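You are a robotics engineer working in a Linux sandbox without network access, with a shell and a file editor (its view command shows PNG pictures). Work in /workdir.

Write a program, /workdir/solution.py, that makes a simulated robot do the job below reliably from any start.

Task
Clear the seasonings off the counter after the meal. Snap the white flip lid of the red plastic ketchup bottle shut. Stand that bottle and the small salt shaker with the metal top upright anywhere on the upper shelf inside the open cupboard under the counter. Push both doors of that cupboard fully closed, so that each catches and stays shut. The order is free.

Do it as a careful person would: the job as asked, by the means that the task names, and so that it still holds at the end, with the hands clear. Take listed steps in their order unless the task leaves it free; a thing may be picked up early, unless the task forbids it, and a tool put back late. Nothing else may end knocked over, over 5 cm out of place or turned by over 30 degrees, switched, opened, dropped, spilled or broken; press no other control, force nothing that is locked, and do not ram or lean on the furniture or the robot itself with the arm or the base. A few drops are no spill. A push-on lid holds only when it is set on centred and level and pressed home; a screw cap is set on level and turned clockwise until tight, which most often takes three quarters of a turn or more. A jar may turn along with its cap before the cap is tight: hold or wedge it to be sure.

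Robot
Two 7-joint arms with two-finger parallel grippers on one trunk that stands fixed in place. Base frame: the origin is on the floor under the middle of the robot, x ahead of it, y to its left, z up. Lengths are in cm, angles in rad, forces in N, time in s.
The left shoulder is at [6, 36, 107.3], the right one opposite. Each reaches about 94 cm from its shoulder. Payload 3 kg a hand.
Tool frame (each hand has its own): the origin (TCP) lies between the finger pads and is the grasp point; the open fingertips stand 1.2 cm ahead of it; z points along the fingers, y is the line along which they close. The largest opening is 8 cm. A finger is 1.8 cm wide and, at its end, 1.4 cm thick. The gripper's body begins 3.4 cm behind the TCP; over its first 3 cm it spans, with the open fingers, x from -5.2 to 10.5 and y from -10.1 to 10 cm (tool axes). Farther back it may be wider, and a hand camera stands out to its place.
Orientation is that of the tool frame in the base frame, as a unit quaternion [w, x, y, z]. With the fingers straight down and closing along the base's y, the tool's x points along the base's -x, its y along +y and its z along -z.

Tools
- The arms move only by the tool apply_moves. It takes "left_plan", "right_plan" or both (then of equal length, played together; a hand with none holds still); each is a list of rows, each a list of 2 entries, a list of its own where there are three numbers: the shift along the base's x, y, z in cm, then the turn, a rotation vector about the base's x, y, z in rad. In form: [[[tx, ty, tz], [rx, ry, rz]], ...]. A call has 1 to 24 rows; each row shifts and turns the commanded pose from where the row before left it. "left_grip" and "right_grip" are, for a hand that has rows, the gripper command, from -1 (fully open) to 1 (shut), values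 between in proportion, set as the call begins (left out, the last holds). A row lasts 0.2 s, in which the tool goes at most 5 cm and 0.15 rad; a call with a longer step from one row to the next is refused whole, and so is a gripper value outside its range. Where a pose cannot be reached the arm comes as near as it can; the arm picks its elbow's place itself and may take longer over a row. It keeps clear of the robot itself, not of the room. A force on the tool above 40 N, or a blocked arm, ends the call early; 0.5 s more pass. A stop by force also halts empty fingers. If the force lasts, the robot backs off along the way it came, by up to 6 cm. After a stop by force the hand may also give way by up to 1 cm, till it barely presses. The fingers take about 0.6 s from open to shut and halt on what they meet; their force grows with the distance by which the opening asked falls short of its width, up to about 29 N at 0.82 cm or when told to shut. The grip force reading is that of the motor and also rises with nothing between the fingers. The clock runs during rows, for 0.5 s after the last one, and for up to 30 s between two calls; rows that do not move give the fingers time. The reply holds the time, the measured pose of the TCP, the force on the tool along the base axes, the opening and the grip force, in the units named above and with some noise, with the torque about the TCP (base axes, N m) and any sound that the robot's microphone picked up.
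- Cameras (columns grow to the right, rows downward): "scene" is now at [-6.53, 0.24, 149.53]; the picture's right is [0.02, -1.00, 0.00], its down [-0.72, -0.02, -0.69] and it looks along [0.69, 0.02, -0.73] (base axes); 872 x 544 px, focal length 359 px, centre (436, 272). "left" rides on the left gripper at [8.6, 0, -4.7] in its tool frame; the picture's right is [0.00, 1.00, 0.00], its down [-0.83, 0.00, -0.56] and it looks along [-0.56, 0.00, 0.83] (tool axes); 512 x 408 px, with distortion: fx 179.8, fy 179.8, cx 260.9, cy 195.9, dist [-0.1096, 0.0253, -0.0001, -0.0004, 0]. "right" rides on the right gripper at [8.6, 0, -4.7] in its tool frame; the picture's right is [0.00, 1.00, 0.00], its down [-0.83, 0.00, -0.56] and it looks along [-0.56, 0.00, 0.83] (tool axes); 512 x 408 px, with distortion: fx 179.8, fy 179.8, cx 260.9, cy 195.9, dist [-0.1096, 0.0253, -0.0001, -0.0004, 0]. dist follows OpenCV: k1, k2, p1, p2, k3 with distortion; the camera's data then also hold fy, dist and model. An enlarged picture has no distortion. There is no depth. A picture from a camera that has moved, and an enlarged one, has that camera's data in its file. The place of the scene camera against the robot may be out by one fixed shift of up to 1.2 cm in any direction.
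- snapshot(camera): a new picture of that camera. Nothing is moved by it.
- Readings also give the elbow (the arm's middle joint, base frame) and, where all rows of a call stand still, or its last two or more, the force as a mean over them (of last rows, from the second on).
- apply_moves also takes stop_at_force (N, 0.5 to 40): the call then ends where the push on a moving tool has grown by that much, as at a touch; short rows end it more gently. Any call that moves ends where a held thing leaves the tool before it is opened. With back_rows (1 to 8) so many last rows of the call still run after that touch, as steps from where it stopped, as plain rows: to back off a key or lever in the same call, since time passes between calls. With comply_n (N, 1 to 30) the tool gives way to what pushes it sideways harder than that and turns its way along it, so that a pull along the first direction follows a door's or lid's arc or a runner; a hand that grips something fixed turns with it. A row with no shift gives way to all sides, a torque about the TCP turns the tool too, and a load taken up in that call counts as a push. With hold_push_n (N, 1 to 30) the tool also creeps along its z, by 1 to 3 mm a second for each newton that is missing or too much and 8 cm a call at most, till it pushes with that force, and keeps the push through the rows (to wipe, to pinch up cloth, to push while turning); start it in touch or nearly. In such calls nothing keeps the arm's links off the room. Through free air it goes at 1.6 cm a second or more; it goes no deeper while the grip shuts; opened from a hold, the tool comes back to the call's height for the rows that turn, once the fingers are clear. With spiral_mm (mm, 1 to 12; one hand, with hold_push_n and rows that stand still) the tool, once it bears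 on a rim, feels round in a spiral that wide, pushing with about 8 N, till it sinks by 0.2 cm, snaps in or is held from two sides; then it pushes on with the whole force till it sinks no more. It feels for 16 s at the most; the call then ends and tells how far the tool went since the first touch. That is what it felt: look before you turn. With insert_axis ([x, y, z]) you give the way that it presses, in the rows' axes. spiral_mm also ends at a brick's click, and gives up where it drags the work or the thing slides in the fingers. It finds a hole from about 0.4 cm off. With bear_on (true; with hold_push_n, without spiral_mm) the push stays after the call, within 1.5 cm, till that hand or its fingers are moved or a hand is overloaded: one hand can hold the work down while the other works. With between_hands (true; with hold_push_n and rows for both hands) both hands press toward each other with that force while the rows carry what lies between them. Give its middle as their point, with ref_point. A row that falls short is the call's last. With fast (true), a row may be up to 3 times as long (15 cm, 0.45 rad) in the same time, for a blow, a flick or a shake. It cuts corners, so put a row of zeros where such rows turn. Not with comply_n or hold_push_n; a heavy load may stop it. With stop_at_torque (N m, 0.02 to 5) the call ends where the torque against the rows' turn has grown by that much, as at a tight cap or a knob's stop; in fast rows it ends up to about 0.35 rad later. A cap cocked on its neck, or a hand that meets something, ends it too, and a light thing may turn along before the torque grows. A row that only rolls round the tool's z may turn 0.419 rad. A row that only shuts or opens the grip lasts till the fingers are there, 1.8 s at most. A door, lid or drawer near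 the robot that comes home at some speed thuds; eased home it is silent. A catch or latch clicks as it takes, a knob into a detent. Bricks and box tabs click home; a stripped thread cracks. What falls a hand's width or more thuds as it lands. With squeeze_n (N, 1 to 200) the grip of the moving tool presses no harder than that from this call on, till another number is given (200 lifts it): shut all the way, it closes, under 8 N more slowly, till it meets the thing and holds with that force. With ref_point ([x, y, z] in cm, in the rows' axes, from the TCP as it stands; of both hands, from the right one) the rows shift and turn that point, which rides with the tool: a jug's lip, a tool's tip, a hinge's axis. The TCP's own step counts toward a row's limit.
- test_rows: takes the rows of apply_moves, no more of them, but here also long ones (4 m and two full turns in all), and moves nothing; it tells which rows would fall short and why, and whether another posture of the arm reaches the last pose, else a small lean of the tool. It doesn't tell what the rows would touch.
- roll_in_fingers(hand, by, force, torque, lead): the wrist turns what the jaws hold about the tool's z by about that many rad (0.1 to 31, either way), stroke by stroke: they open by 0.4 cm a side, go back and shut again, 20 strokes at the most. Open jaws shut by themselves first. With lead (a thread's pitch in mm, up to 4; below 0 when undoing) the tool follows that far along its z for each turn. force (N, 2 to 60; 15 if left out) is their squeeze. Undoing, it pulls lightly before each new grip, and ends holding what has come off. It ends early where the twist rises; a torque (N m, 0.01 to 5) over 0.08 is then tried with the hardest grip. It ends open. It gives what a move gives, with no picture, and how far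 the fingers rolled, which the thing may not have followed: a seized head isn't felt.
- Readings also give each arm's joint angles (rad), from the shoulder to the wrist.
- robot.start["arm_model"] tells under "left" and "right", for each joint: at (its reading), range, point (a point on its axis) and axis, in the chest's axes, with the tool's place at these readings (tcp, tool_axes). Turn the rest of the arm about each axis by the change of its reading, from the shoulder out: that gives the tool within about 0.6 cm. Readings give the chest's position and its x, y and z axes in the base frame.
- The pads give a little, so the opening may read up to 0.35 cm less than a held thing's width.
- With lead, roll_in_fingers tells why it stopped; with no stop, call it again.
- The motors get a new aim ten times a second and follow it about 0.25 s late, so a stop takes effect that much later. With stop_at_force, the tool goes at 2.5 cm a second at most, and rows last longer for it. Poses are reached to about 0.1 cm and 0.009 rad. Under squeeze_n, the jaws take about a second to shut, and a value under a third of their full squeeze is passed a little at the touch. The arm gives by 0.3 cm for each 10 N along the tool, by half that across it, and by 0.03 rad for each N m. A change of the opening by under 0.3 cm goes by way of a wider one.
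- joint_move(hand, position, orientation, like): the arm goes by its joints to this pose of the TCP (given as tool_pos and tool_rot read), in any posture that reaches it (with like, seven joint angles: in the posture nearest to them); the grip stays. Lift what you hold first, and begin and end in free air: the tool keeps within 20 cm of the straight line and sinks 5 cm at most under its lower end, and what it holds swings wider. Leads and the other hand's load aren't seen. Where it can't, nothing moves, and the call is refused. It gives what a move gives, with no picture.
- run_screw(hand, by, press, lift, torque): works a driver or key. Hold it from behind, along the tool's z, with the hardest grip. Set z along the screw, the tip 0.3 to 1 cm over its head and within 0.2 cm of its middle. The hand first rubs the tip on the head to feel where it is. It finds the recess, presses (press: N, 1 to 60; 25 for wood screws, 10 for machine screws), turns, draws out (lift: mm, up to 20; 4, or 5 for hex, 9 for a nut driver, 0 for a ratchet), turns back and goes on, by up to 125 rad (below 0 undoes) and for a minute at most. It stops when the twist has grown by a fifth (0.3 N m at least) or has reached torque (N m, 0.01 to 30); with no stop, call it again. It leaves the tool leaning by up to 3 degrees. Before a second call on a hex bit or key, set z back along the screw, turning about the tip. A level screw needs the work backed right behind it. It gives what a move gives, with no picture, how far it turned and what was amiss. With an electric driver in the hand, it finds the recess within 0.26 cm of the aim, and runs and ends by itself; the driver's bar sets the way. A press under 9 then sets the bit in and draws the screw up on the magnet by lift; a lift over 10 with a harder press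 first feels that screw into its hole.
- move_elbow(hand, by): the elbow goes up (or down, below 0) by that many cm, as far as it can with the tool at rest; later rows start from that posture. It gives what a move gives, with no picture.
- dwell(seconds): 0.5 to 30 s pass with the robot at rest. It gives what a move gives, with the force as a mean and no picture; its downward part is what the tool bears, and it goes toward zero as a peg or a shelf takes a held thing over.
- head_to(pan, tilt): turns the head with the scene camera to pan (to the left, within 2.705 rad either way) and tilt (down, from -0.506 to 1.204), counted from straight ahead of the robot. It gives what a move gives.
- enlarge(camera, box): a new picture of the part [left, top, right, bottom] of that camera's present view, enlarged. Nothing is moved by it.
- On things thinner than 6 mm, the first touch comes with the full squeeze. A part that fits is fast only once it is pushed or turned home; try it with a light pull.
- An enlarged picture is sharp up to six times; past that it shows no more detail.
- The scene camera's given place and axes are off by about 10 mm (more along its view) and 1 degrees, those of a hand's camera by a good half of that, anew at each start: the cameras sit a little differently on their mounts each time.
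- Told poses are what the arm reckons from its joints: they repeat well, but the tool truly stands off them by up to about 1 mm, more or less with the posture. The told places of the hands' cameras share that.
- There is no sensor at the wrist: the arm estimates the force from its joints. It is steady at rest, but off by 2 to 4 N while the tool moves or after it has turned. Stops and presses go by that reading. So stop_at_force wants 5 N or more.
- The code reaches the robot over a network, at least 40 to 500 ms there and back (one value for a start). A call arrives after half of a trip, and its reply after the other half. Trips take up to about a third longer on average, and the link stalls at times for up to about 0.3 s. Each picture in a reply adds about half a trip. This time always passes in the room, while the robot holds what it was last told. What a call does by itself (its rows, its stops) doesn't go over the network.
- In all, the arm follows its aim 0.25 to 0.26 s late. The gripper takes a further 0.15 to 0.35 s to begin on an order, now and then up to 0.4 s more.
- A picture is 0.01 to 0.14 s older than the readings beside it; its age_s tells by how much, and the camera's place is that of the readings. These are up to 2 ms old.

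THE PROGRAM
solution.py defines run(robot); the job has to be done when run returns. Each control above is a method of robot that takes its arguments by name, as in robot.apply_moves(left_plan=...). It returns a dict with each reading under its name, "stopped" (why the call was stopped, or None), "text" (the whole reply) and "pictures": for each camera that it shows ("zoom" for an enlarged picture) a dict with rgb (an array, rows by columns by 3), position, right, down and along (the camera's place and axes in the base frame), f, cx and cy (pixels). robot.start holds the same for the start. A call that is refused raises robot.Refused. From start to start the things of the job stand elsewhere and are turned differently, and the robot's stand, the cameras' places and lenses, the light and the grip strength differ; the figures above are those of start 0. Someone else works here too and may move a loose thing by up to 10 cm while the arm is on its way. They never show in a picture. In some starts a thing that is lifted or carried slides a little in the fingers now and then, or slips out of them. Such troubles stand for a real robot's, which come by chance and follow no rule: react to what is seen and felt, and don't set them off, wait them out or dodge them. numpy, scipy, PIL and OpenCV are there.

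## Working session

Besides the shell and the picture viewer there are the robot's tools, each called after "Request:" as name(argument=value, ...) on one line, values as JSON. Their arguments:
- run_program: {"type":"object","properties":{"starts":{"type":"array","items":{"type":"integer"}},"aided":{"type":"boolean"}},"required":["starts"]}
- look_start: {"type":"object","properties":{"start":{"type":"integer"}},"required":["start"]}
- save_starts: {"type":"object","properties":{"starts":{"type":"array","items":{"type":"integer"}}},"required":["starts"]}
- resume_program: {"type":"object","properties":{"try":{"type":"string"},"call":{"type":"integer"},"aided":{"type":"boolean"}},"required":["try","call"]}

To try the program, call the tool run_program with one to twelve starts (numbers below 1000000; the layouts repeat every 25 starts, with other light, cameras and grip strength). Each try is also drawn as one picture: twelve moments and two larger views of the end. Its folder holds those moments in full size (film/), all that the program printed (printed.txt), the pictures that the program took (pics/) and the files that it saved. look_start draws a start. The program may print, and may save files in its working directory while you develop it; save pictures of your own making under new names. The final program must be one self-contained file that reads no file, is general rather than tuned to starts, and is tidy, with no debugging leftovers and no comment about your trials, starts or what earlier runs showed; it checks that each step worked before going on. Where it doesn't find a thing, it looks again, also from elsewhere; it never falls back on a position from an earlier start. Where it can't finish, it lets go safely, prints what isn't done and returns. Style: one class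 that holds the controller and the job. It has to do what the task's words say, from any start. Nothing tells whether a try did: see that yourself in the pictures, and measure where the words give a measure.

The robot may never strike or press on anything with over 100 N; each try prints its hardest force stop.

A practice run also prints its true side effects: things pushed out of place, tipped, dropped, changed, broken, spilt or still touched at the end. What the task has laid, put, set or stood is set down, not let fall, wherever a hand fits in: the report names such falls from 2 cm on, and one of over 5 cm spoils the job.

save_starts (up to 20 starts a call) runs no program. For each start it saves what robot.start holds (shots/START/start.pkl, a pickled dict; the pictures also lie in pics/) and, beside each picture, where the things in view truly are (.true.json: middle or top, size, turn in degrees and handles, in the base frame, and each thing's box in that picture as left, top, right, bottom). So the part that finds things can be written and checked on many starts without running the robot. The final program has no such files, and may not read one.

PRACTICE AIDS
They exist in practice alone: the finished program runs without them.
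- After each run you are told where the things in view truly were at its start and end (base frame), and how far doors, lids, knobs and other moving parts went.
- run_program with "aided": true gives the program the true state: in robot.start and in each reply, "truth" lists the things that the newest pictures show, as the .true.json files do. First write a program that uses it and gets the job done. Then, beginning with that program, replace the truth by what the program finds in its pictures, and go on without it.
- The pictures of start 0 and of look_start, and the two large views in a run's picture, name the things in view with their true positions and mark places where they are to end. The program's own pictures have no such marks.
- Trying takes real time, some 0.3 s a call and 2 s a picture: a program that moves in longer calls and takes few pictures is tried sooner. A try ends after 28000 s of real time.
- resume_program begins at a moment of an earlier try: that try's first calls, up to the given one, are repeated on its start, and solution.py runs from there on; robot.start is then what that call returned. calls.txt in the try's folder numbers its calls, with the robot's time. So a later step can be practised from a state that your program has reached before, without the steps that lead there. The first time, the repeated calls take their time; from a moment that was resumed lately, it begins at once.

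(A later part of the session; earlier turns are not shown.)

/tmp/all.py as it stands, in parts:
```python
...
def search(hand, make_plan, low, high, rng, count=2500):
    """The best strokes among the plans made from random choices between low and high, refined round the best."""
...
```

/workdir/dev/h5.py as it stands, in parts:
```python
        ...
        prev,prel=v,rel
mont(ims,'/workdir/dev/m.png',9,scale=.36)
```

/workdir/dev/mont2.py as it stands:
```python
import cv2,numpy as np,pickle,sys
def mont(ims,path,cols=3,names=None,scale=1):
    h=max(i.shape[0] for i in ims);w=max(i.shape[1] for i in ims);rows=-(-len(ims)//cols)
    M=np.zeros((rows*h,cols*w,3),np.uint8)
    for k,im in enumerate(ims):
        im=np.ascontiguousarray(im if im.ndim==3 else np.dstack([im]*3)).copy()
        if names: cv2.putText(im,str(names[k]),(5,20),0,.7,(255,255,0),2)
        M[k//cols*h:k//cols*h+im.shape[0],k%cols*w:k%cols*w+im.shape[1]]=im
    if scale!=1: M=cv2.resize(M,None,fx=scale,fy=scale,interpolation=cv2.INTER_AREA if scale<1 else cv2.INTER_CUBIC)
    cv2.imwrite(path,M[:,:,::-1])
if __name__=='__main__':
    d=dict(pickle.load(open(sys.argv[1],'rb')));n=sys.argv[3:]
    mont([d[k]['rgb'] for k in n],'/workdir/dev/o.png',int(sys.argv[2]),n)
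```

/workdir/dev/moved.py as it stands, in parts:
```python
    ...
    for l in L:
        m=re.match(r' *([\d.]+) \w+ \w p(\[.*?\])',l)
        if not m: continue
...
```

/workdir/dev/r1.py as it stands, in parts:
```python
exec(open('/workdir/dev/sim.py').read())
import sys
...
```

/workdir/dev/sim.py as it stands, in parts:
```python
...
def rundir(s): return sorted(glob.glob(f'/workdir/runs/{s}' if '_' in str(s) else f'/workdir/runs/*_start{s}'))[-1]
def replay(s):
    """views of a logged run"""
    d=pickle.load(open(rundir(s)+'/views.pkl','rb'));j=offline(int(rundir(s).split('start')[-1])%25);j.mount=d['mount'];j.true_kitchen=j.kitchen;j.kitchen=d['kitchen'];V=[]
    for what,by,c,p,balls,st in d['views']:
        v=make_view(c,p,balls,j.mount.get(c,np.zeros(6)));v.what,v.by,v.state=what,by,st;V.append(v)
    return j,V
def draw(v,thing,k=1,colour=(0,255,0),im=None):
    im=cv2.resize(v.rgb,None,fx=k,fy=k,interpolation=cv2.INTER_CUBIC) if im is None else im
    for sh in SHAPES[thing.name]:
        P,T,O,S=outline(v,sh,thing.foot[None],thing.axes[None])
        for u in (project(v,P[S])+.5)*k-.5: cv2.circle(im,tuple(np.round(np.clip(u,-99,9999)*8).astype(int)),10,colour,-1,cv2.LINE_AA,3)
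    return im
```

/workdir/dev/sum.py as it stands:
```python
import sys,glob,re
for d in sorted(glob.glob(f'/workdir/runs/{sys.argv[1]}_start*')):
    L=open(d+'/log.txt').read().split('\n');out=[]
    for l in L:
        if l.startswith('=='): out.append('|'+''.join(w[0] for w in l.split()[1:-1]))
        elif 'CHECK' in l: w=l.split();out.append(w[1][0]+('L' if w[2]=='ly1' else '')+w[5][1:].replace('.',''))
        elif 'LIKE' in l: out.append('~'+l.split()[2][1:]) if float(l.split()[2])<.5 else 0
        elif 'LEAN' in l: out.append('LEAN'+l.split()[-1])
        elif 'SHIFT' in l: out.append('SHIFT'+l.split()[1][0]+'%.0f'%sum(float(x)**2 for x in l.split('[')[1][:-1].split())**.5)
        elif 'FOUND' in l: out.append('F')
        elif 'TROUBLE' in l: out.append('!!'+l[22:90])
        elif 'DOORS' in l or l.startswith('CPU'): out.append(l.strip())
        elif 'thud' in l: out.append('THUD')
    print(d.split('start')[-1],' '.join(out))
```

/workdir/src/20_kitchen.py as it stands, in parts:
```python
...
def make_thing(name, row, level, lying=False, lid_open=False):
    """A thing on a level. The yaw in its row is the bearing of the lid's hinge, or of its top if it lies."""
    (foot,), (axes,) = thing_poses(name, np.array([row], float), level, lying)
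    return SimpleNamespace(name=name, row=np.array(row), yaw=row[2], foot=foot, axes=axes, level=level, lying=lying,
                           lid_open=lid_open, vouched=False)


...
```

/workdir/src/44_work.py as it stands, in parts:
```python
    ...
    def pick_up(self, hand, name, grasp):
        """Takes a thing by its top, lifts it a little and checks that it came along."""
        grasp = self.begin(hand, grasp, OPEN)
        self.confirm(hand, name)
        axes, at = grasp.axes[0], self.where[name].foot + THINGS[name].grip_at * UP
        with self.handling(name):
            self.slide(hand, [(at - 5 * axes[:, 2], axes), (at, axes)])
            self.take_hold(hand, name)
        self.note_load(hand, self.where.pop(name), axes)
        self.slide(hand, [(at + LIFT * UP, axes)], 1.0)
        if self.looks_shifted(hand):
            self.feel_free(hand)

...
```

Request:
run_program(starts=[116,209,211,212,214,239,240,244,245,246,247,249], aided=true)

```text
start 116: the program ran to its end; ended at 337 s after 151 calls; force stops 0; side effects: none; picture: runs/030_start116/film.png
truly, at the start (base frame, cm): tomato ketchup bottle flip lid middle [42.3, 85.4, 113.0], turned to 100.0 degrees (shut 0.0, open 150.0); tomato ketchup bottle middle [45.0, 85.7, 101.2], turned 96.0 degrees; top cupboard shelf top [33.3, 101.0, 52.3], turned 0.0 degrees; salt shaker middle [33.1, 92.8, 95.8], turned -25.0 degrees; left cupboard door middle [9.5, 64.3, 51.3], turned to 20.0 degrees (shut 0.0, open 108.0); right cupboard door middle [78.0, 48.5, 51.3], turned to 90.0 degrees (shut 0.0, open 108.0)
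truly, at the end (base frame, cm): tomato ketchup bottle flip lid middle [53.4, 80.6, 72.3], turned to -0.0 degrees (shut 0.0, open 150.0); tomato ketchup bottle middle [53.4, 80.6, 62.0], turned -158.0 degrees; salt shaker middle [42.9, 79.2, 56.7], turned 150.0 degrees; left cupboard door middle [10.5, 72.2, 51.3], turned to -0.0 degrees (shut 0.0, open 108.0); right cupboard door middle [56.1, 72.2, 51.3], turned to -0.0 degrees (shut 0.0, open 108.0)
truly, parts that move: tomato ketchup bottle flip lid turns from 0 (shut) to 150 (open) degrees: 100 at the start, -0 to 100 on the way, -0 at the end; left cupboard door turns from 0 (shut) to 108 (open) degrees: 20 at the start, -0 to 20 on the way, -0 at the end; right cupboard door turns from 0 (shut) to 108 (open) degrees: 90 at the start, 0 to 90 on the way, -0 at the end; kitchen scale tare button slides from 0 (shut) to 2 (open) mm: -0 at the start, -0 to -0 on the way, -0 at the end; dial turns from 0 (shut) to 355 (open) degrees: 0 at the start, 0 to 0 on the way, 0 at the end
The job is done.

start 209: the program ran to its end; ended at 318 s after 158 calls; force stops 0; side effects: none; picture: runs/030_start209/film.png
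truly, at the start (base frame, cm): tomato ketchup bottle flip lid middle [71.1, 58.7, 113.0], turned to 100.0 degrees (shut 0.0, open 150.0); tomato ketchup bottle middle [70.8, 61.4, 101.2], turned -173.0 degrees; top cupboard shelf top [73.8, 83.2, 52.3], turned -45.0 degrees; salt shaker middle [61.2, 77.4, 95.8], turned -157.0 degrees; left cupboard door middle [31.0, 74.2, 51.3], turned to 20.0 degrees (shut 0.0, open 108.0); right cupboard door middle [68.2, 14.5, 51.3], turned to 90.0 degrees (shut 0.0, open 108.0)
truly, at the end (base frame, cm): tomato ketchup bottle flip lid middle [76.4, 53.2, 72.3], turned to -0.0 degrees (shut 0.0, open 150.0); tomato ketchup bottle middle [76.4, 53.3, 62.0], turned -57.0 degrees; salt shaker middle [67.1, 58.8, 56.7], turned -137.0 degrees; left cupboard door middle [37.3, 79.0, 51.3], turned to -0.0 degrees (shut 0.0, open 108.0); right cupboard door middle [69.5, 46.7, 51.3], turned to -0.0 degrees (shut 0.0, open 108.0)
truly, parts that move: tomato ketchup bottle flip lid turns from 0 (shut) to 150 (open) degrees: 100 at the start, -0 to 100 on the way, -0 at the end; left cupboard door turns from 0 (shut) to 108 (open) degrees: 20 at the start, -0 to 20 on the way, -0 at the end; right cupboard door turns from 0 (shut) to 108 (open) degrees: 90 at the start, 0 to 90 on the way, -0 at the end; kitchen scale tare button slides from 0 (shut) to 2 (open) mm: -0 at the start, -0 to -0 on the way, -0 at the end
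The job is done.

start 211: the program ran to its end; ended at 349 s after 173 calls; force stops 0; side effects: none; picture: runs/030_start211/film.png
truly, at the start (base frame, cm): tomato ketchup bottle flip lid middle [81.0, 36.9, 113.0], turned to 100.0 degrees (shut 0.0, open 150.0); tomato ketchup bottle middle [81.1, 39.7, 101.2], turned 178.0 degrees; salt shaker middle [60.7, 26.1, 95.8], turned 72.0 degrees; left cupboard door middle [45.1, 24.7, 51.3], turned to 20.0 degrees (shut 0.0, open 108.0); right cupboard door middle [82.4, -35.0, 51.3], turned to 90.0 degrees (shut 0.0, open 108.0); tea towel middle [38.1, 53.6, 91.7], its own corners [[41.2, 37.2, 91.5], [41.7, 37.5, 91.7], [40.9, 38.2, 91.8], [40.6, 38.2, 91.9]], 26% lying open
truly, at the end (base frame, cm): tomato ketchup bottle flip lid middle [81.9, 12.1, 72.3], turned to -0.0 degrees (shut 0.0, open 150.0); tomato ketchup bottle middle [81.9, 12.1, 62.0], turned 128.0 degrees; top cupboard shelf top [87.9, 33.7, 52.3], turned -45.0 degrees; salt shaker middle [73.1, 16.7, 56.7], turned 44.0 degrees; left cupboard door middle [51.4, 29.5, 51.3], turned to -0.0 degrees (shut 0.0, open 108.0); right cupboard door middle [83.6, -2.8, 51.3], turned to -0.0 degrees (shut 0.0, open 108.0)
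truly, parts that move: tomato ketchup bottle flip lid turns from 0 (shut) to 150 (open) degrees: 100 at the start, -0 to 100 on the way, -0 at the end; left cupboard door turns from 0 (shut) to 108 (open) degrees: 20 at the start, -0 to 54.9 on the way, -0 at the end; right cupboard door turns from 0 (shut) to 108 (open) degrees: 90 at the start, 0 to 90 on the way, -0 at the end; kitchen scale tare button slides from 0 (shut) to 2 (open) mm: -0 at the start, -0 to -0 on the way, -0 at the end; dial turns from 0 (shut) to 355 (open) degrees: 0 at the start, 0 to 0 on the way, 0 at the end
The job is done.

start 212: the program ran to its end; ended at 439 s after 248 calls; force stops 0; side effects: none; picture: runs/030_start212/film.png
truly, at the start (base frame, cm): tomato ketchup bottle flip lid middle [92.1, 24.6, 113.0], turned to 100.0 degrees (shut 0.0, open 150.0); tomato ketchup bottle middle [92.1, 21.9, 101.2], turned 0.0 degrees; salt shaker middle [79.4, 27.5, 95.8], turned -104.0 degrees; left cupboard door middle [59.4, 55.5, 51.3], turned to 20.0 degrees (shut 0.0, open 108.0); right cupboard door middle [43.5, -13.0, 51.3], turned to 90.0 degrees (shut 0.0, open 108.0)
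truly, at the end (base frame, cm): tomato ketchup bottle flip lid middle [76.0, 7.1, 72.3], turned to -0.0 degrees (shut 0.0, open 150.0); tomato ketchup bottle middle [76.0, 7.1, 62.0], turned 65.0 degrees; salt shaker middle [74.2, 17.3, 56.7], turned -88.0 degrees; left cupboard door middle [67.2, 54.5, 51.3], turned to -0.0 degrees (shut 0.0, open 108.0); right cupboard door middle [67.2, 8.9, 51.3], turned to -0.0 degrees (shut 0.0, open 108.0)
truly, parts that move: tomato ketchup bottle flip lid turns from 0 (shut) to 150 (open) degrees: 100 at the start, -0 to 100 on the way, -0 at the end; left cupboard door turns from 0 (shut) to 108 (open) degrees: 20 at the start, -0 to 20 on the way, -0 at the end; right cupboard door turns from 0 (shut) to 108 (open) degrees: 90 at the start, 0 to 90 on the way, -0 at the end; kitchen scale tare button slides from 0 (shut) to 2 (open) mm: -0 at the start, -0 to -0 on the way, -0 at the end; dial turns from 0 (shut) to 355 (open) degrees: 0 at the start, 0 to 0 on the way, 0 at the end
Trouble while trying to put the bottle and the shaker on the shelf: the shaker slid in the fingers
Trouble while trying to put the bottle and the shaker on the shelf: the shaker slid in the fingers
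Trouble while trying to put the shaker down: the shaker is not seen where it should be
The job is done.

start 214: the program ran to its end; ended at 372 s after 182 calls; force stops 0; side effects: none; picture: runs/030_start214/film.png
truly, at the start (base frame, cm): tomato ketchup bottle flip lid middle [74.9, 37.9, 113.0], turned to 100.0 degrees (shut 0.0, open 150.0); tomato ketchup bottle middle [77.6, 37.6, 101.2], turned 85.0 degrees; salt shaker middle [86.1, -1.7, 95.8], turned -29.0 degrees; left cupboard door middle [38.0, 24.7, 51.3], turned to 20.0 degrees (shut 0.0, open 108.0); right cupboard door middle [75.3, -34.9, 51.3], turned to 90.0 degrees (shut 0.0, open 108.0); kitchen scale tare button middle [52.6, 56.2, 93.3], slid to -0.0 (shut 0.0, open 0.2)
truly, at the end (base frame, cm): tomato ketchup bottle flip lid middle [78.3, 7.6, 72.3], turned to -0.0 degrees (shut 0.0, open 150.0); tomato ketchup bottle middle [78.3, 7.6, 62.0], turned 75.0 degrees; salt shaker middle [69.0, 14.5, 56.7], turned 38.0 degrees; left cupboard door middle [44.3, 29.5, 51.3], turned to -0.0 degrees (shut 0.0, open 108.0); right cupboard door middle [76.6, -2.7, 51.3], turned to -0.0 degrees (shut 0.0, open 108.0)
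truly, parts that move: tomato ketchup bottle flip lid turns from 0 (shut) to 150 (open) degrees: 100 at the start, -0 to 100 on the way, -0 at the end; left cupboard door turns from 0 (shut) to 108 (open) degrees: 20 at the start, -0 to 50.1 on the way, -0 at the end; right cupboard door turns from 0 (shut) to 108 (open) degrees: 90 at the start, 0 to 90 on the way, -0 at the end; kitchen scale tare button slides from 0 (shut) to 2 (open) mm: -0 at the start, -0 to -0 on the way, -0 at the end; dial turns from 0 (shut) to 355 (open) degrees: 0 at the start, 0 to 0 on the way, 0 at the end
The job is done.

start 239: the program ran to its end; ended at 410 s after 198 calls; force stops 0; side effects: none; picture: runs/030_start239/film.png
truly, at the start (base frame, cm): tomato ketchup bottle flip lid middle [74.9, 37.8, 113.0], turned to 100.0 degrees (shut 0.0, open 150.0); tomato ketchup bottle middle [77.6, 37.6, 101.2], turned 85.0 degrees; salt shaker middle [86.1, -1.7, 95.8], turned -29.0 degrees; left cupboard door middle [38.0, 24.7, 51.3], turned to 20.0 degrees (shut 0.0, open 108.0); right cupboard door middle [75.3, -35.0, 51.3], turned to 90.0 degrees (shut 0.0, open 108.0); kitchen scale tare button middle [52.6, 56.1, 93.3], slid to -0.0 (shut 0.0, open 0.2)
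truly, at the end (base frame, cm): tomato ketchup bottle flip lid middle [73.3, 6.6, 72.3], turned to -0.0 degrees (shut 0.0, open 150.0); tomato ketchup bottle middle [73.3, 6.6, 62.0], turned 101.0 degrees; top cupboard shelf top [80.8, 33.7, 52.3], turned -45.0 degrees; salt shaker middle [69.2, 14.1, 56.7], turned 38.0 degrees; left cupboard door middle [44.3, 29.5, 51.3], turned to -0.0 degrees (shut 0.0, open 108.0); right cupboard door middle [76.6, -2.8, 51.3], turned to -0.0 degrees (shut 0.0, open 108.0)
truly, parts that move: tomato ketchup bottle flip lid turns from 0 (shut) to 150 (open) degrees: 100 at the start, -0 to 100 on the way, -0 at the end; left cupboard door turns from 0 (shut) to 108 (open) degrees: 20 at the start, -0 to 45.5 on the way, -0 at the end; right cupboard door turns from 0 (shut) to 108 (open) degrees: 90 at the start, 0 to 90 on the way, -0 at the end; kitchen scale tare button slides from 0 (shut) to 2 (open) mm: -0 at the start, -0 to -0 on the way, -0 at the end; dial turns from 0 (shut) to 355 (open) degrees: 0 at the start, 0 to 0 on the way, 0 at the end; spray bottle trigger turns from 0 (shut) to 20 (open) degrees: -0 at the start, -0 to -0 on the way, -0 at the end
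The job is done.

start 240: the program ran to its end; ended at 431 s after 215 calls; force stops 0; side effects: none; picture: runs/030_start240/film.png
truly, at the start (base frame, cm): tomato ketchup bottle flip lid middle [87.7, 11.0, 113.0], turned to 100.0 degrees (shut 0.0, open 150.0); tomato ketchup bottle middle [89.9, 9.4, 101.2], turned 53.0 degrees; salt shaker middle [66.7, -44.3, 95.8], turned 167.0 degrees; left cupboard door middle [54.3, 10.5, 51.3], turned to 20.0 degrees (shut 0.0, open 108.0); right cupboard door middle [38.5, -58.0, 51.3], turned to 90.0 degrees (shut 0.0, open 108.0)
truly, at the end (base frame, cm): tomato ketchup bottle flip lid middle [71.2, -24.9, 72.3], turned to -0.0 degrees (shut 0.0, open 150.0); tomato ketchup bottle middle [71.3, -24.9, 62.0], turned -109.0 degrees; salt shaker middle [69.5, -44.0, 56.7], turned -165.0 degrees; left cupboard door middle [62.2, 9.5, 51.3], turned to -0.0 degrees (shut 0.0, open 108.0); right cupboard door middle [62.2, -36.1, 51.3], turned to -0.0 degrees (shut 0.0, open 108.0)
truly, parts that move: tomato ketchup bottle flip lid turns from 0 (shut) to 150 (open) degrees: 100 at the start, -0 to 100 on the way, -0 at the end; left cupboard door turns from 0 (shut) to 108 (open) degrees: 20 at the start, -0 to 54.4 on the way, -0 at the end; right cupboard door turns from 0 (shut) to 108 (open) degrees: 90 at the start, 0 to 90 on the way, -0 at the end; kitchen scale tare button slides from 0 (shut) to 2 (open) mm: -0 at the start, -0 to -0 on the way, -0 at the end
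The job is done.

start 244: the program ran to its end; ended at 454 s after 231 calls; force stops 0; side effects: none; picture: runs/030_start244/film.png
truly, at the start (base frame, cm): tomato ketchup bottle flip lid middle [60.4, 22.6, 113.0], turned to 100.0 degrees (shut 0.0, open 150.0); tomato ketchup bottle middle [63.0, 23.4, 101.2], turned 107.0 degrees; top cupboard shelf top [87.9, 19.6, 52.3], turned -45.0 degrees; salt shaker middle [89.4, 8.2, 95.8], turned 130.0 degrees; left cupboard door middle [45.1, 10.5, 51.3], turned to 20.0 degrees (shut 0.0, open 108.0); right cupboard door middle [82.4, -49.1, 51.3], turned to 90.0 degrees (shut 0.0, open 108.0); kitchen scale tare button middle [59.7, 42.0, 93.3], slid to -0.0 (shut 0.0, open 0.2)
truly, at the end (base frame, cm): tomato ketchup bottle middle [83.5, -4.4, 62.0], turned 80.0 degrees; salt shaker middle [74.0, 0.9, 56.7], turned 169.0 degrees; left cupboard door middle [51.4, 15.3, 51.3], turned to -0.0 degrees (shut 0.0, open 108.0); right cupboard door middle [83.6, -16.9, 51.3], turned to -0.0 degrees (shut 0.0, open 108.0)
truly, parts that move: tomato ketchup bottle flip lid turns from 0 (shut) to 150 (open) degrees: 100 at the start, -0 to 100 on the way, -0 at the end; left cupboard door turns from 0 (shut) to 108 (open) degrees: 20 at the start, -0 to 46 on the way, -0 at the end; right cupboard door turns from 0 (shut) to 108 (open) degrees: 90 at the start, 0 to 90 on the way, -0 at the end; kitchen scale tare button slides from 0 (shut) to 2 (open) mm: -0 at the start, -0 to -0 on the way, -0 at the end; dial turns from 0 (shut) to 355 (open) degrees: 0 at the start, 0 to 0 on the way, 0 at the end
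Trouble while trying to put the shaker on the shelf: no hand can take the shaker to the shelf
Trouble while trying to put the shaker on the shelf: no hand can take the shaker to the shelf
Trouble while trying to put the shaker on the shelf: no hand can take the shaker to the shelf
Trouble while trying to put the shaker on the shelf: no hand can take the shaker to the shelf
Trouble while trying to put the shaker on the shelf: the shaker is not seen where it should be
Trouble while trying to find the shaker again: no hand can bring its camera into place
The job is done.

start 245: the program ran to its end; ended at 445 s after 193 calls; force stops 0; side effects: none; picture: runs/030_start245/film.png
truly, at the start (base frame, cm): tomato ketchup bottle flip lid middle [92.1, -7.3, 113.0], turned to 100.0 degrees (shut 0.0, open 150.0); tomato ketchup bottle middle [90.2, -5.4, 101.2], turned -135.0 degrees; salt shaker middle [75.5, -12.0, 95.8], turned 109.0 degrees; left cupboard door middle [59.3, -4.5, 51.3], turned to 20.0 degrees (shut 0.0, open 108.0); right cupboard door middle [43.5, -73.0, 51.3], turned to 90.0 degrees (shut 0.0, open 108.0)
truly, at the end (base frame, cm): tomato ketchup bottle flip lid middle [76.6, -51.4, 72.3], turned to -0.0 degrees (shut 0.0, open 150.0); tomato ketchup bottle middle [76.6, -51.4, 62.0], turned -170.0 degrees; top cupboard shelf top [96.0, -28.3, 52.3], turned -90.0 degrees; salt shaker middle [73.7, -59.8, 56.7], turned 66.0 degrees; left cupboard door middle [67.2, -5.5, 51.3], turned to -0.0 degrees (shut 0.0, open 108.0); right cupboard door middle [67.2, -51.1, 51.3], turned to -0.0 degrees (shut 0.0, open 108.0)
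truly, parts that move: tomato ketchup bottle flip lid turns from 0 (shut) to 150 (open) degrees: 100 at the start, -0 to 100 on the way, -0 at the end; left cupboard door turns from 0 (shut) to 108 (open) degrees: 20 at the start, -0 to 20 on the way, -0 at the end; right cupboard door turns from 0 (shut) to 108 (open) degrees: 90 at the start, 0 to 90 on the way, -0 at the end; kitchen scale tare button slides from 0 (shut) to 2 (open) mm: -0 at the start, -0 to -0 on the way, -0 at the end
Trouble while trying to put the bottle on the shelf: the bottle is not seen where it should be
The job is done.

start 246: the program ran to its end; ended at 345 s after 161 calls; force stops 0; side effects: none; picture: runs/030_start246/film.png
truly, at the start (base frame, cm): tomato ketchup bottle flip lid middle [75.1, 18.3, 113.0], turned to 100.0 degrees (shut 0.0, open 150.0); tomato ketchup bottle middle [75.0, 15.6, 101.2], turned -3.0 degrees; salt shaker middle [66.3, 7.5, 95.8], turned 109.0 degrees; left cupboard door middle [59.3, 55.5, 51.3], turned to 20.0 degrees (shut 0.0, open 108.0); right cupboard door middle [43.5, -13.0, 51.3], turned to 90.0 degrees (shut 0.0, open 108.0)
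truly, at the end (base frame, cm): tomato ketchup bottle flip lid middle [76.2, 6.7, 72.3], turned to -0.0 degrees (shut 0.0, open 150.0); tomato ketchup bottle middle [76.1, 6.7, 62.0], turned 106.0 degrees; top cupboard shelf top [96.0, 31.7, 52.3], turned -90.0 degrees; salt shaker middle [73.8, 18.4, 56.7], turned 117.0 degrees; left cupboard door middle [67.2, 54.5, 51.3], turned to -0.0 degrees (shut 0.0, open 108.0); right cupboard door middle [67.2, 8.9, 51.3], turned to -0.0 degrees (shut 0.0, open 108.0)
truly, parts that move: tomato ketchup bottle flip lid turns from 0 (shut) to 150 (open) degrees: 100 at the start, -0 to 100 on the way, -0 at the end; left cupboard door turns from 0 (shut) to 108 (open) degrees: 20 at the start, -0 to 20 on the way, -0 at the end; right cupboard door turns from 0 (shut) to 108 (open) degrees: 90 at the start, 0 to 90 on the way, -0 at the end; kitchen scale tare button slides from 0 (shut) to 2 (open) mm: -0 at the start, -0 to -0 on the way, -0 at the end
The job is done.

start 247: the program ran to its end; ended at 302 s after 158 calls; force stops 0; side effects: none; picture: runs/030_start247/film.png
truly, at the start (base frame, cm): tomato ketchup bottle flip lid middle [60.8, 78.0, 113.0], turned to 100.0 degrees (shut 0.0, open 150.0); tomato ketchup bottle middle [60.9, 75.3, 101.2], turned 2.0 degrees; top cupboard shelf top [73.8, 83.2, 52.3], turned -45.0 degrees; salt shaker middle [70.0, 63.2, 95.8], turned -133.0 degrees; left cupboard door middle [31.0, 74.2, 51.3], turned to 20.0 degrees (shut 0.0, open 108.0); right cupboard door middle [68.2, 14.5, 51.3], turned to 90.0 degrees (shut 0.0, open 108.0)
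truly, at the end (base frame, cm): tomato ketchup bottle flip lid middle [75.9, 53.3, 72.3], turned to -0.0 degrees (shut 0.0, open 150.0); tomato ketchup bottle middle [75.9, 53.4, 62.0], turned -14.0 degrees; top cupboard shelf top [73.8, 83.2, 52.3], turned -45.0 degrees; salt shaker middle [65.3, 60.6, 56.7], turned -137.0 degrees; left cupboard door middle [37.3, 79.0, 51.3], turned to -0.0 degrees (shut 0.0, open 108.0); right cupboard door middle [69.5, 46.7, 51.3], turned to -0.0 degrees (shut 0.0, open 108.0)
truly, parts that move: tomato ketchup bottle flip lid turns from 0 (shut) to 150 (open) degrees: 100 at the start, -0 to 100 on the way, -0 at the end; left cupboard door turns from 0 (shut) to 108 (open) degrees: 20 at the start, -0 to 20 on the way, -0 at the end; right cupboard door turns from 0 (shut) to 108 (open) degrees: 90 at the start, 0 to 90 on the way, -0 at the end; kitchen scale tare button slides from 0 (shut) to 2 (open) mm: -0 at the start, -0 to -0 on the way, -0 at the end
The job is done.

start 249: the program ran to its end; ended at 400 s after 199 calls; force stops 0; side effects: none; picture: runs/030_start249/film.png
truly, at the start (base frame, cm): tomato ketchup bottle flip lid middle [77.9, 19.4, 113.0], turned to 100.0 degrees (shut 0.0, open 150.0); tomato ketchup bottle middle [80.0, 21.1, 101.2], turned 129.0 degrees; salt shaker middle [83.3, -31.7, 95.8], turned 65.0 degrees; left cupboard door middle [69.3, 15.5, 51.3], turned to 20.0 degrees (shut 0.0, open 108.0); right cupboard door middle [53.5, -53.0, 51.3], turned to 90.0 degrees (shut 0.0, open 108.0)
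truly, at the end (base frame, cm): tomato ketchup bottle flip lid middle [85.8, -28.4, 72.3], turned to -0.0 degrees (shut 0.0, open 150.0); tomato ketchup bottle middle [85.7, -28.4, 62.0], turned 57.0 degrees; salt shaker middle [84.0, -38.2, 56.7], turned 42.0 degrees; left cupboard door middle [77.2, 14.5, 51.3], turned to -0.0 degrees (shut 0.0, open 108.0); right cupboard door middle [77.2, -31.1, 51.3], turned to -0.0 degrees (shut 0.0, open 108.0)
truly, parts that move: tomato ketchup bottle flip lid turns from 0 (shut) to 150 (open) degrees: 100 at the start, -0 to 100 on the way, -0 at the end; left cupboard door turns from 0 (shut) to 108 (open) degrees: 20 at the start, -0 to 20 on the way, -0 at the end; right cupboard door turns from 0 (shut) to 108 (open) degrees: 90 at the start, 0 to 90 on the way, -0 at the end; kitchen scale tare button slides from 0 (shut) to 2 (open) mm: -0 at the start, -0 to -0 on the way, -0 at the end
Trouble while trying to put the bottle and the shaker on the shelf: the shaker is not seen where it should be
The job is done.
```

```bash
cd /workdir; cp -r src dev/src_v4; python dev/sum.py 030 | sed "s/the \(bottle\|shaker\) is not seen where it should be')/notseen/g; s/ ~[0-9]*\.[0-9]*//g; s/|strd |stld |ctlh |ctrh//; s/no hand can take the shaker to the shelf')/noplan/g"; grep -h RSS runs/030_*/log.txt | cut -d' ' -f2 | tr '\n' ' '; echo; grep -E "FOUND|KITCHEN|TROUBLE|^==|CHECK" runs/030_start244/log.txt | cut -c1-110 | tail -22; grep -B3 "not seen" runs/030_start245/log.txt runs/030_start249/log.txt | grep -E "CHECK|FIND" | cut -c1-130
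```

```text
116 |lotk b40 F s23 F |stls b36 |ptbatsots s12 s20 |ptbots b44 b44  CPU 42
209 |lotk b49 F s19 F |stls b17 |ptbatsots s15 s13 |ptbots b33 b36  CPU 43
211 |lotk b34 F s20 F |stls b30 |ptbatsots s18 s11 |ptbots b26 b30  CPU 50
212 |lotk b32 F s24 F |stls b30 |ptbatsots s12 !!the shaker slid in the fingers') |ptsd LEAN1.3 s12 |ptbatsots s12 !!the shaker slid in the fingers') |ptsd s007 !!notseen |ftsa s006 s19 F |ptbatsots s11 LEAN-3.3 s12 |ptbots b41 b39  CPU 75
214 |lotk b36 F s19 F |stls b40 |ptbatsots s10 s11 |ptbots b42 b39  CPU 52
239 |lotk b42 F s19 F |stls b35 |ptbatsots s12 s12 |ptbots b31 LEAN19.2 LEAN-1.8 b39  CPU 58
240 |lotk b46 F s24 F |stls b35 |ptbatsots s14 s14 |ptbots b39 b33 |ptbots b25 b34  CPU 62
244 |lotk b44 F s20 F |stls b42 |ptbatsots b42 b37 |ptsots !!noplan |ptsots !!noplan |ptsots !!noplan |ptsots !!noplan |ptsots s23 s21 |ptsots s13 s05 !!notseen |ftsa sL006 sL05 s03 !!no hand can bring its camera into place') |ftsa sL007 s21 F  CPU 92
245 |lotk b47 F s22 F |stls b34 |ptbatsots s16 s16 |ptbots b41 b008 !!notseen |ftba b31 F  CPU 52
246 |lotk b44 F s23 F |stls b28 |ptbatsots s10 s17 |ptbots b35 b36  CPU 55
247 |lotk b37 F s19 F |stls b28 |ptbatsots s19 s14 |ptbots b30 b34  CPU 44
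249 |lotk b43 F s23 F |stls b39 |ptbatsots s17 s04 !!notseen |ftsa sL010 sL004 s16 F |ptbots b42 b38  CPU 65
243 240 244 264 244 243 243 270 237 248 239 265 
== put the shaker on the shelf 43
TROUBLE RuntimeError('no hand can take the shaker to the shelf')
== put the shaker on the shelf 45
   CHECK shaker ly0 z91 fit 0.23 ev 16 d [ 0.06 -0.06  0.  ]
   CHECK shaker ly0 z91 fit 0.21 ev 14 d [ 0.08 -0.29  0.  ]
== put the shaker on the shelf 50
   CHECK shaker ly0 z91 fit 0.13 ev 9 d [ 0.01 -0.08 -0.  ]
   CHECK shaker ly0 z52 fit 0.05 ev 4 d [-0.12 -0.14  0.  ]
TROUBLE RuntimeError('the shaker is not seen where it should be')
== find the shaker again 61
   CHECK shaker ly1 z52 fit -0.06 ev -4 d [ 0.23  0.09 -0.08]
   CHECK shaker ly1 z52 fit 0.05 ev 4 d [0.19 0.5  0.07]
   CHECK shaker ly0 z52 fit 0.03 ev 3 d [-0.23  0.23  0.  ]
TROUBLE RuntimeError('no hand can bring its camera into place')
== find the shaker again 79
   CHECK shaker ly1 z52 fit -0.07 ev -5 d [ 0.05  0.15 -0.05]
   CHECK shaker ly0 z52 fit 0.21 ev 16 d [ 0.17 -0.25  0.  ]
   FOUND shaker [74.03  0.91] yaw -90 52.3 lying False lid False vouched True
== shut the right door 86
== shut the left door 88
== clear the left hand 92
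== clear the right hand 92
runs/030_start245/log.txt-   CHECK bottle ly0 z52 fit -0.08 ev -4 d [0.07 0.12 0.02]
runs/030_start245/log.txt-   FIND bottle ly0 n1 fit 0.38 ev 19 at [ 76.57 -51.24   1.69]
runs/030_start249/log.txt-   CHECK shaker ly0 z52 fit 0.04 ev 3 d [ 0.06 -0.17  0.  ]
```

```bash
cd /workdir && cat > dev/v2.py <<'EOF'
exec(open('/workdir/dev/sim.py').read())
ims=[]
for r,name in (('030_start245','bottle'),('030_start244','shaker'),('030_start249','shaker')):
    j,V=replay(r);L=open(rundir(r)+'/log.txt').read().split('\n');k=[i for i,l in enumerate(L) if 'not seen' in l][0]
    n=int([l for l in L[:k] if 'PIC' in l][-1].split()[1]);v=V[n];h=v.camera
    M=[l for l in L[:k] if 'apply' in l][-5:]
    print(r);[print('  ',re.sub(r'stopped.*\|','stop',l)[:150]) for l in M[::2]]
    p=np.array(eval(re.search(r'p(\[.*?\])',M[-2])[1]));ld=[w for w in V[:n] if w.by=='note_load'][-1]
    t={t['name']:t for t in v.state['truth']}[{'bottle':'tomato ketchup bottle','shaker':'salt shaker'}[name]];print('  true',t['centre'],t['yaw'])
    th=make_thing(name,[*p[:2],np.radians(t['yaw']+90)],SHELF);ims+=[v.rgb,draw(v,th)]
    F=[l[:75] for l in L[k:] if 'FIND' in l][:4];print('\n'.join(F))
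mont(ims,'/workdir/dev/m.png',6,scale=.55)
EOF
export OMP_NUM_THREADS=1 OPENBLAS_NUM_THREADS=1; python dev/v2.py
```

```text
030_start245
    306.9 apply r p[75.7, -49.3, 72.85] gap 3.88 F[0.4, 0.9, -2.3]   | b[76.3, -49.3, 64.0] tilt 2 s[73.7, -59.8, 56.7] tilt 0 [0.1, 20.0, 90.0]
    312.6 apply r p[75.73, -49.27, 71.01] gap 4.79 F[-0.5, 1.0, 0.3]   | b[76.5, -49.7, 62.1] tilt 1 s[73.7, -59.8, 56.7] tilt 0 [-0.0, 20.0, 90.0]
    316.5 apply r p[67.79, -50.3, 71.03] gap 7.99 F[0.8, 0.3, 0.2]   | b[76.6, -51.4, 62.0] tilt 0 s[73.7, -59.8, 56.7] tilt 0 [-0.0, 20.0, 90.0]
  true [76.6, -51.4, 62.0] -170.0
   FIND bottle ly0 n2 fit 0.38 ev 65 at [ 76.92 -51.41   1.75]
   FIND bottle ly1 n2 fit 0.26 ev 46 at [ 98.95 -57.05   6.16]
030_start244
    281.1 apply r p[74.01, 1.0, 60.89] gap 3.5 F[1.5, 0.0, -1.6]   | b[83.5, -4.4, 62.0] tilt 0 s[73.9, 0.9, 58.6] tilt 0 [-0.0, 46.0, 90.0]
    285.2 apply r p[74.09, 0.99, 58.93] gap 4.39 F[-1.0, -0.3, 1.2]   | b[83.5, -4.4, 62.0] tilt 0 s[74.0, 0.9, 56.7] tilt 0 [-0.0, 46.0, 90.0]
    288.8 apply r p[68.79, -3.85, 62.58] gap 8.0 F[-0.9, -0.9, 0.8]   | b[83.5, -4.4, 62.0] tilt 0 s[74.0, 0.9, 56.7] tilt 0 [-0.0, 46.0, 90.0]
  true [74.0, 0.9, 56.7] 169.0
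   FIND shaker ly0 n2 fit 0.03 ev 4 at [89.   -5.99  0.  ]
   FIND shaker ly1 n2 fit 0.15 ev 22 at [107.74 -15.     1.41]
   FIND shaker ly0 n4 fit 0.05 ev 9 at [79.65 -7.46  0.  ]
   FIND shaker ly1 n4 fit 0.03 ev 10 at [106.66 -15.65   4.73]
030_start249
    161.3 apply r p[83.82, -38.23, 60.84] gap 3.54 F[-0.9, -0.9, -2.4]   | b[80.0, 21.1, 101.2] tilt 0 s[83.9, -38.2, 58.6] tilt 0 [-0.0, 20.0, 90.0]
    165.8 apply r p[83.88, -38.22, 58.94] gap 4.45 F[2.5, 0.5, 0.2]   | b[80.0, 21.1, 101.2] tilt 0 s[84.0, -38.2, 56.7] tilt 0 [-0.0, 20.0, 90.0]
    169.3 apply r p[77.7, -35.26, 63.07] gap 8.01 F[2.9, -0.5, -0.7]   | b[80.0, 21.1, 101.2] tilt 0 s[84.0, -38.2, 56.7] tilt 0 [-0.0, 20.0, 90.0]
  true [84.0, -38.2, 56.7] 42.0
   FIND shaker ly0 n2 fit 0.05 ev 7 at [ 96.99 -44.36   0.  ]
   FIND shaker ly1 n2 fit 0.15 ev 23 at [121.55 -36.36   1.37]
   FIND shaker ly0 n4 fit 0.02 ev 1 at [84.77 -7.58  0.  ]
   FIND shaker ly1 n4 fit 0.06 ev 14 at [ 96.1  -46.59   0.92]
```

View /workdir/dev/m.png

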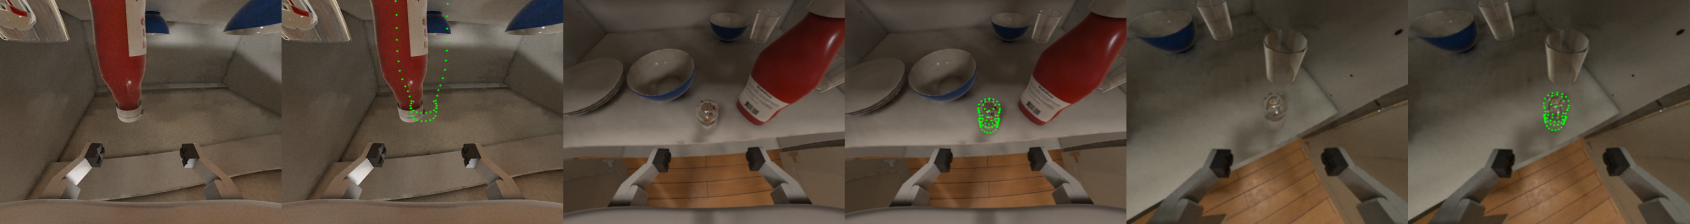

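```bash
cd /workdir; wc -l src/*.py; cat solution.py; ls dev runs | head -120
```

```text
    20 src/00_head.py
   389 src/10_arm.py
   138 src/20_kitchen.py
   290 src/30_vision.py
   195 src/34_things.py
    45 src/36_clutter.py
   161 src/40_job.py
   160 src/42_look.py
   424 src/44_work.py
   133 src/48_run.py
  1955 total
exec(open('/workdir/dev/logged.py').read())
dev:
__pycache__
aided.py
c1.py
c2.py
cal
cam.py
col.py
collect.py
collect2.py
d1.py
data.py
ed.py
exp.py
g1.py
h1.png
h1.py
h2.py
h2.txt
h3.py
h4.py
h5.py
kin.py
kin0.py
l1.py
logged.py
m.png
m0.png
m1.py
m12.png
m18.png
m6.png
mem.py
mont.py
mont2.py
moved.py
moved2.py
o.png
o1.py
o2.py
o3.py
p1.py
p2.py
p3.py
probe.py
r1.py
refuse.py
s1.py
s2.py
s3.py
s4.py
s5.py
s6.py
shapes.py
show.py
sim.py
src_old
src_v2
src_v3
src_v4
sum.py
surveyK.pkl
t1.py
t2.py
t3.py
t4.py
t5.py
t6.py
t_door.py
t_fault.py
t_hold.py
t_slip.py
tab.py
truth.py
v1.py
v2.py

runs:
003_start14
004_start20
005_start10
006_start23
007_start23
008_start23
009_start2
009_start23
009_start7
010_start0
010_start1
011_start1
011_start2
011_start3
011_start4
011_start5
011_start6
012_start4
013_start100
013_start101
014_start104
014_start108
014_start109
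014_start110
015_start111
015_start112
015_start113
015_start114
015_start115
015_start116
015_start117
015_start118
015_start119
015_start120
016_start115
017_start202
018_start200
018_start201
018_start203
018_start204
018_start205
018_start206
```

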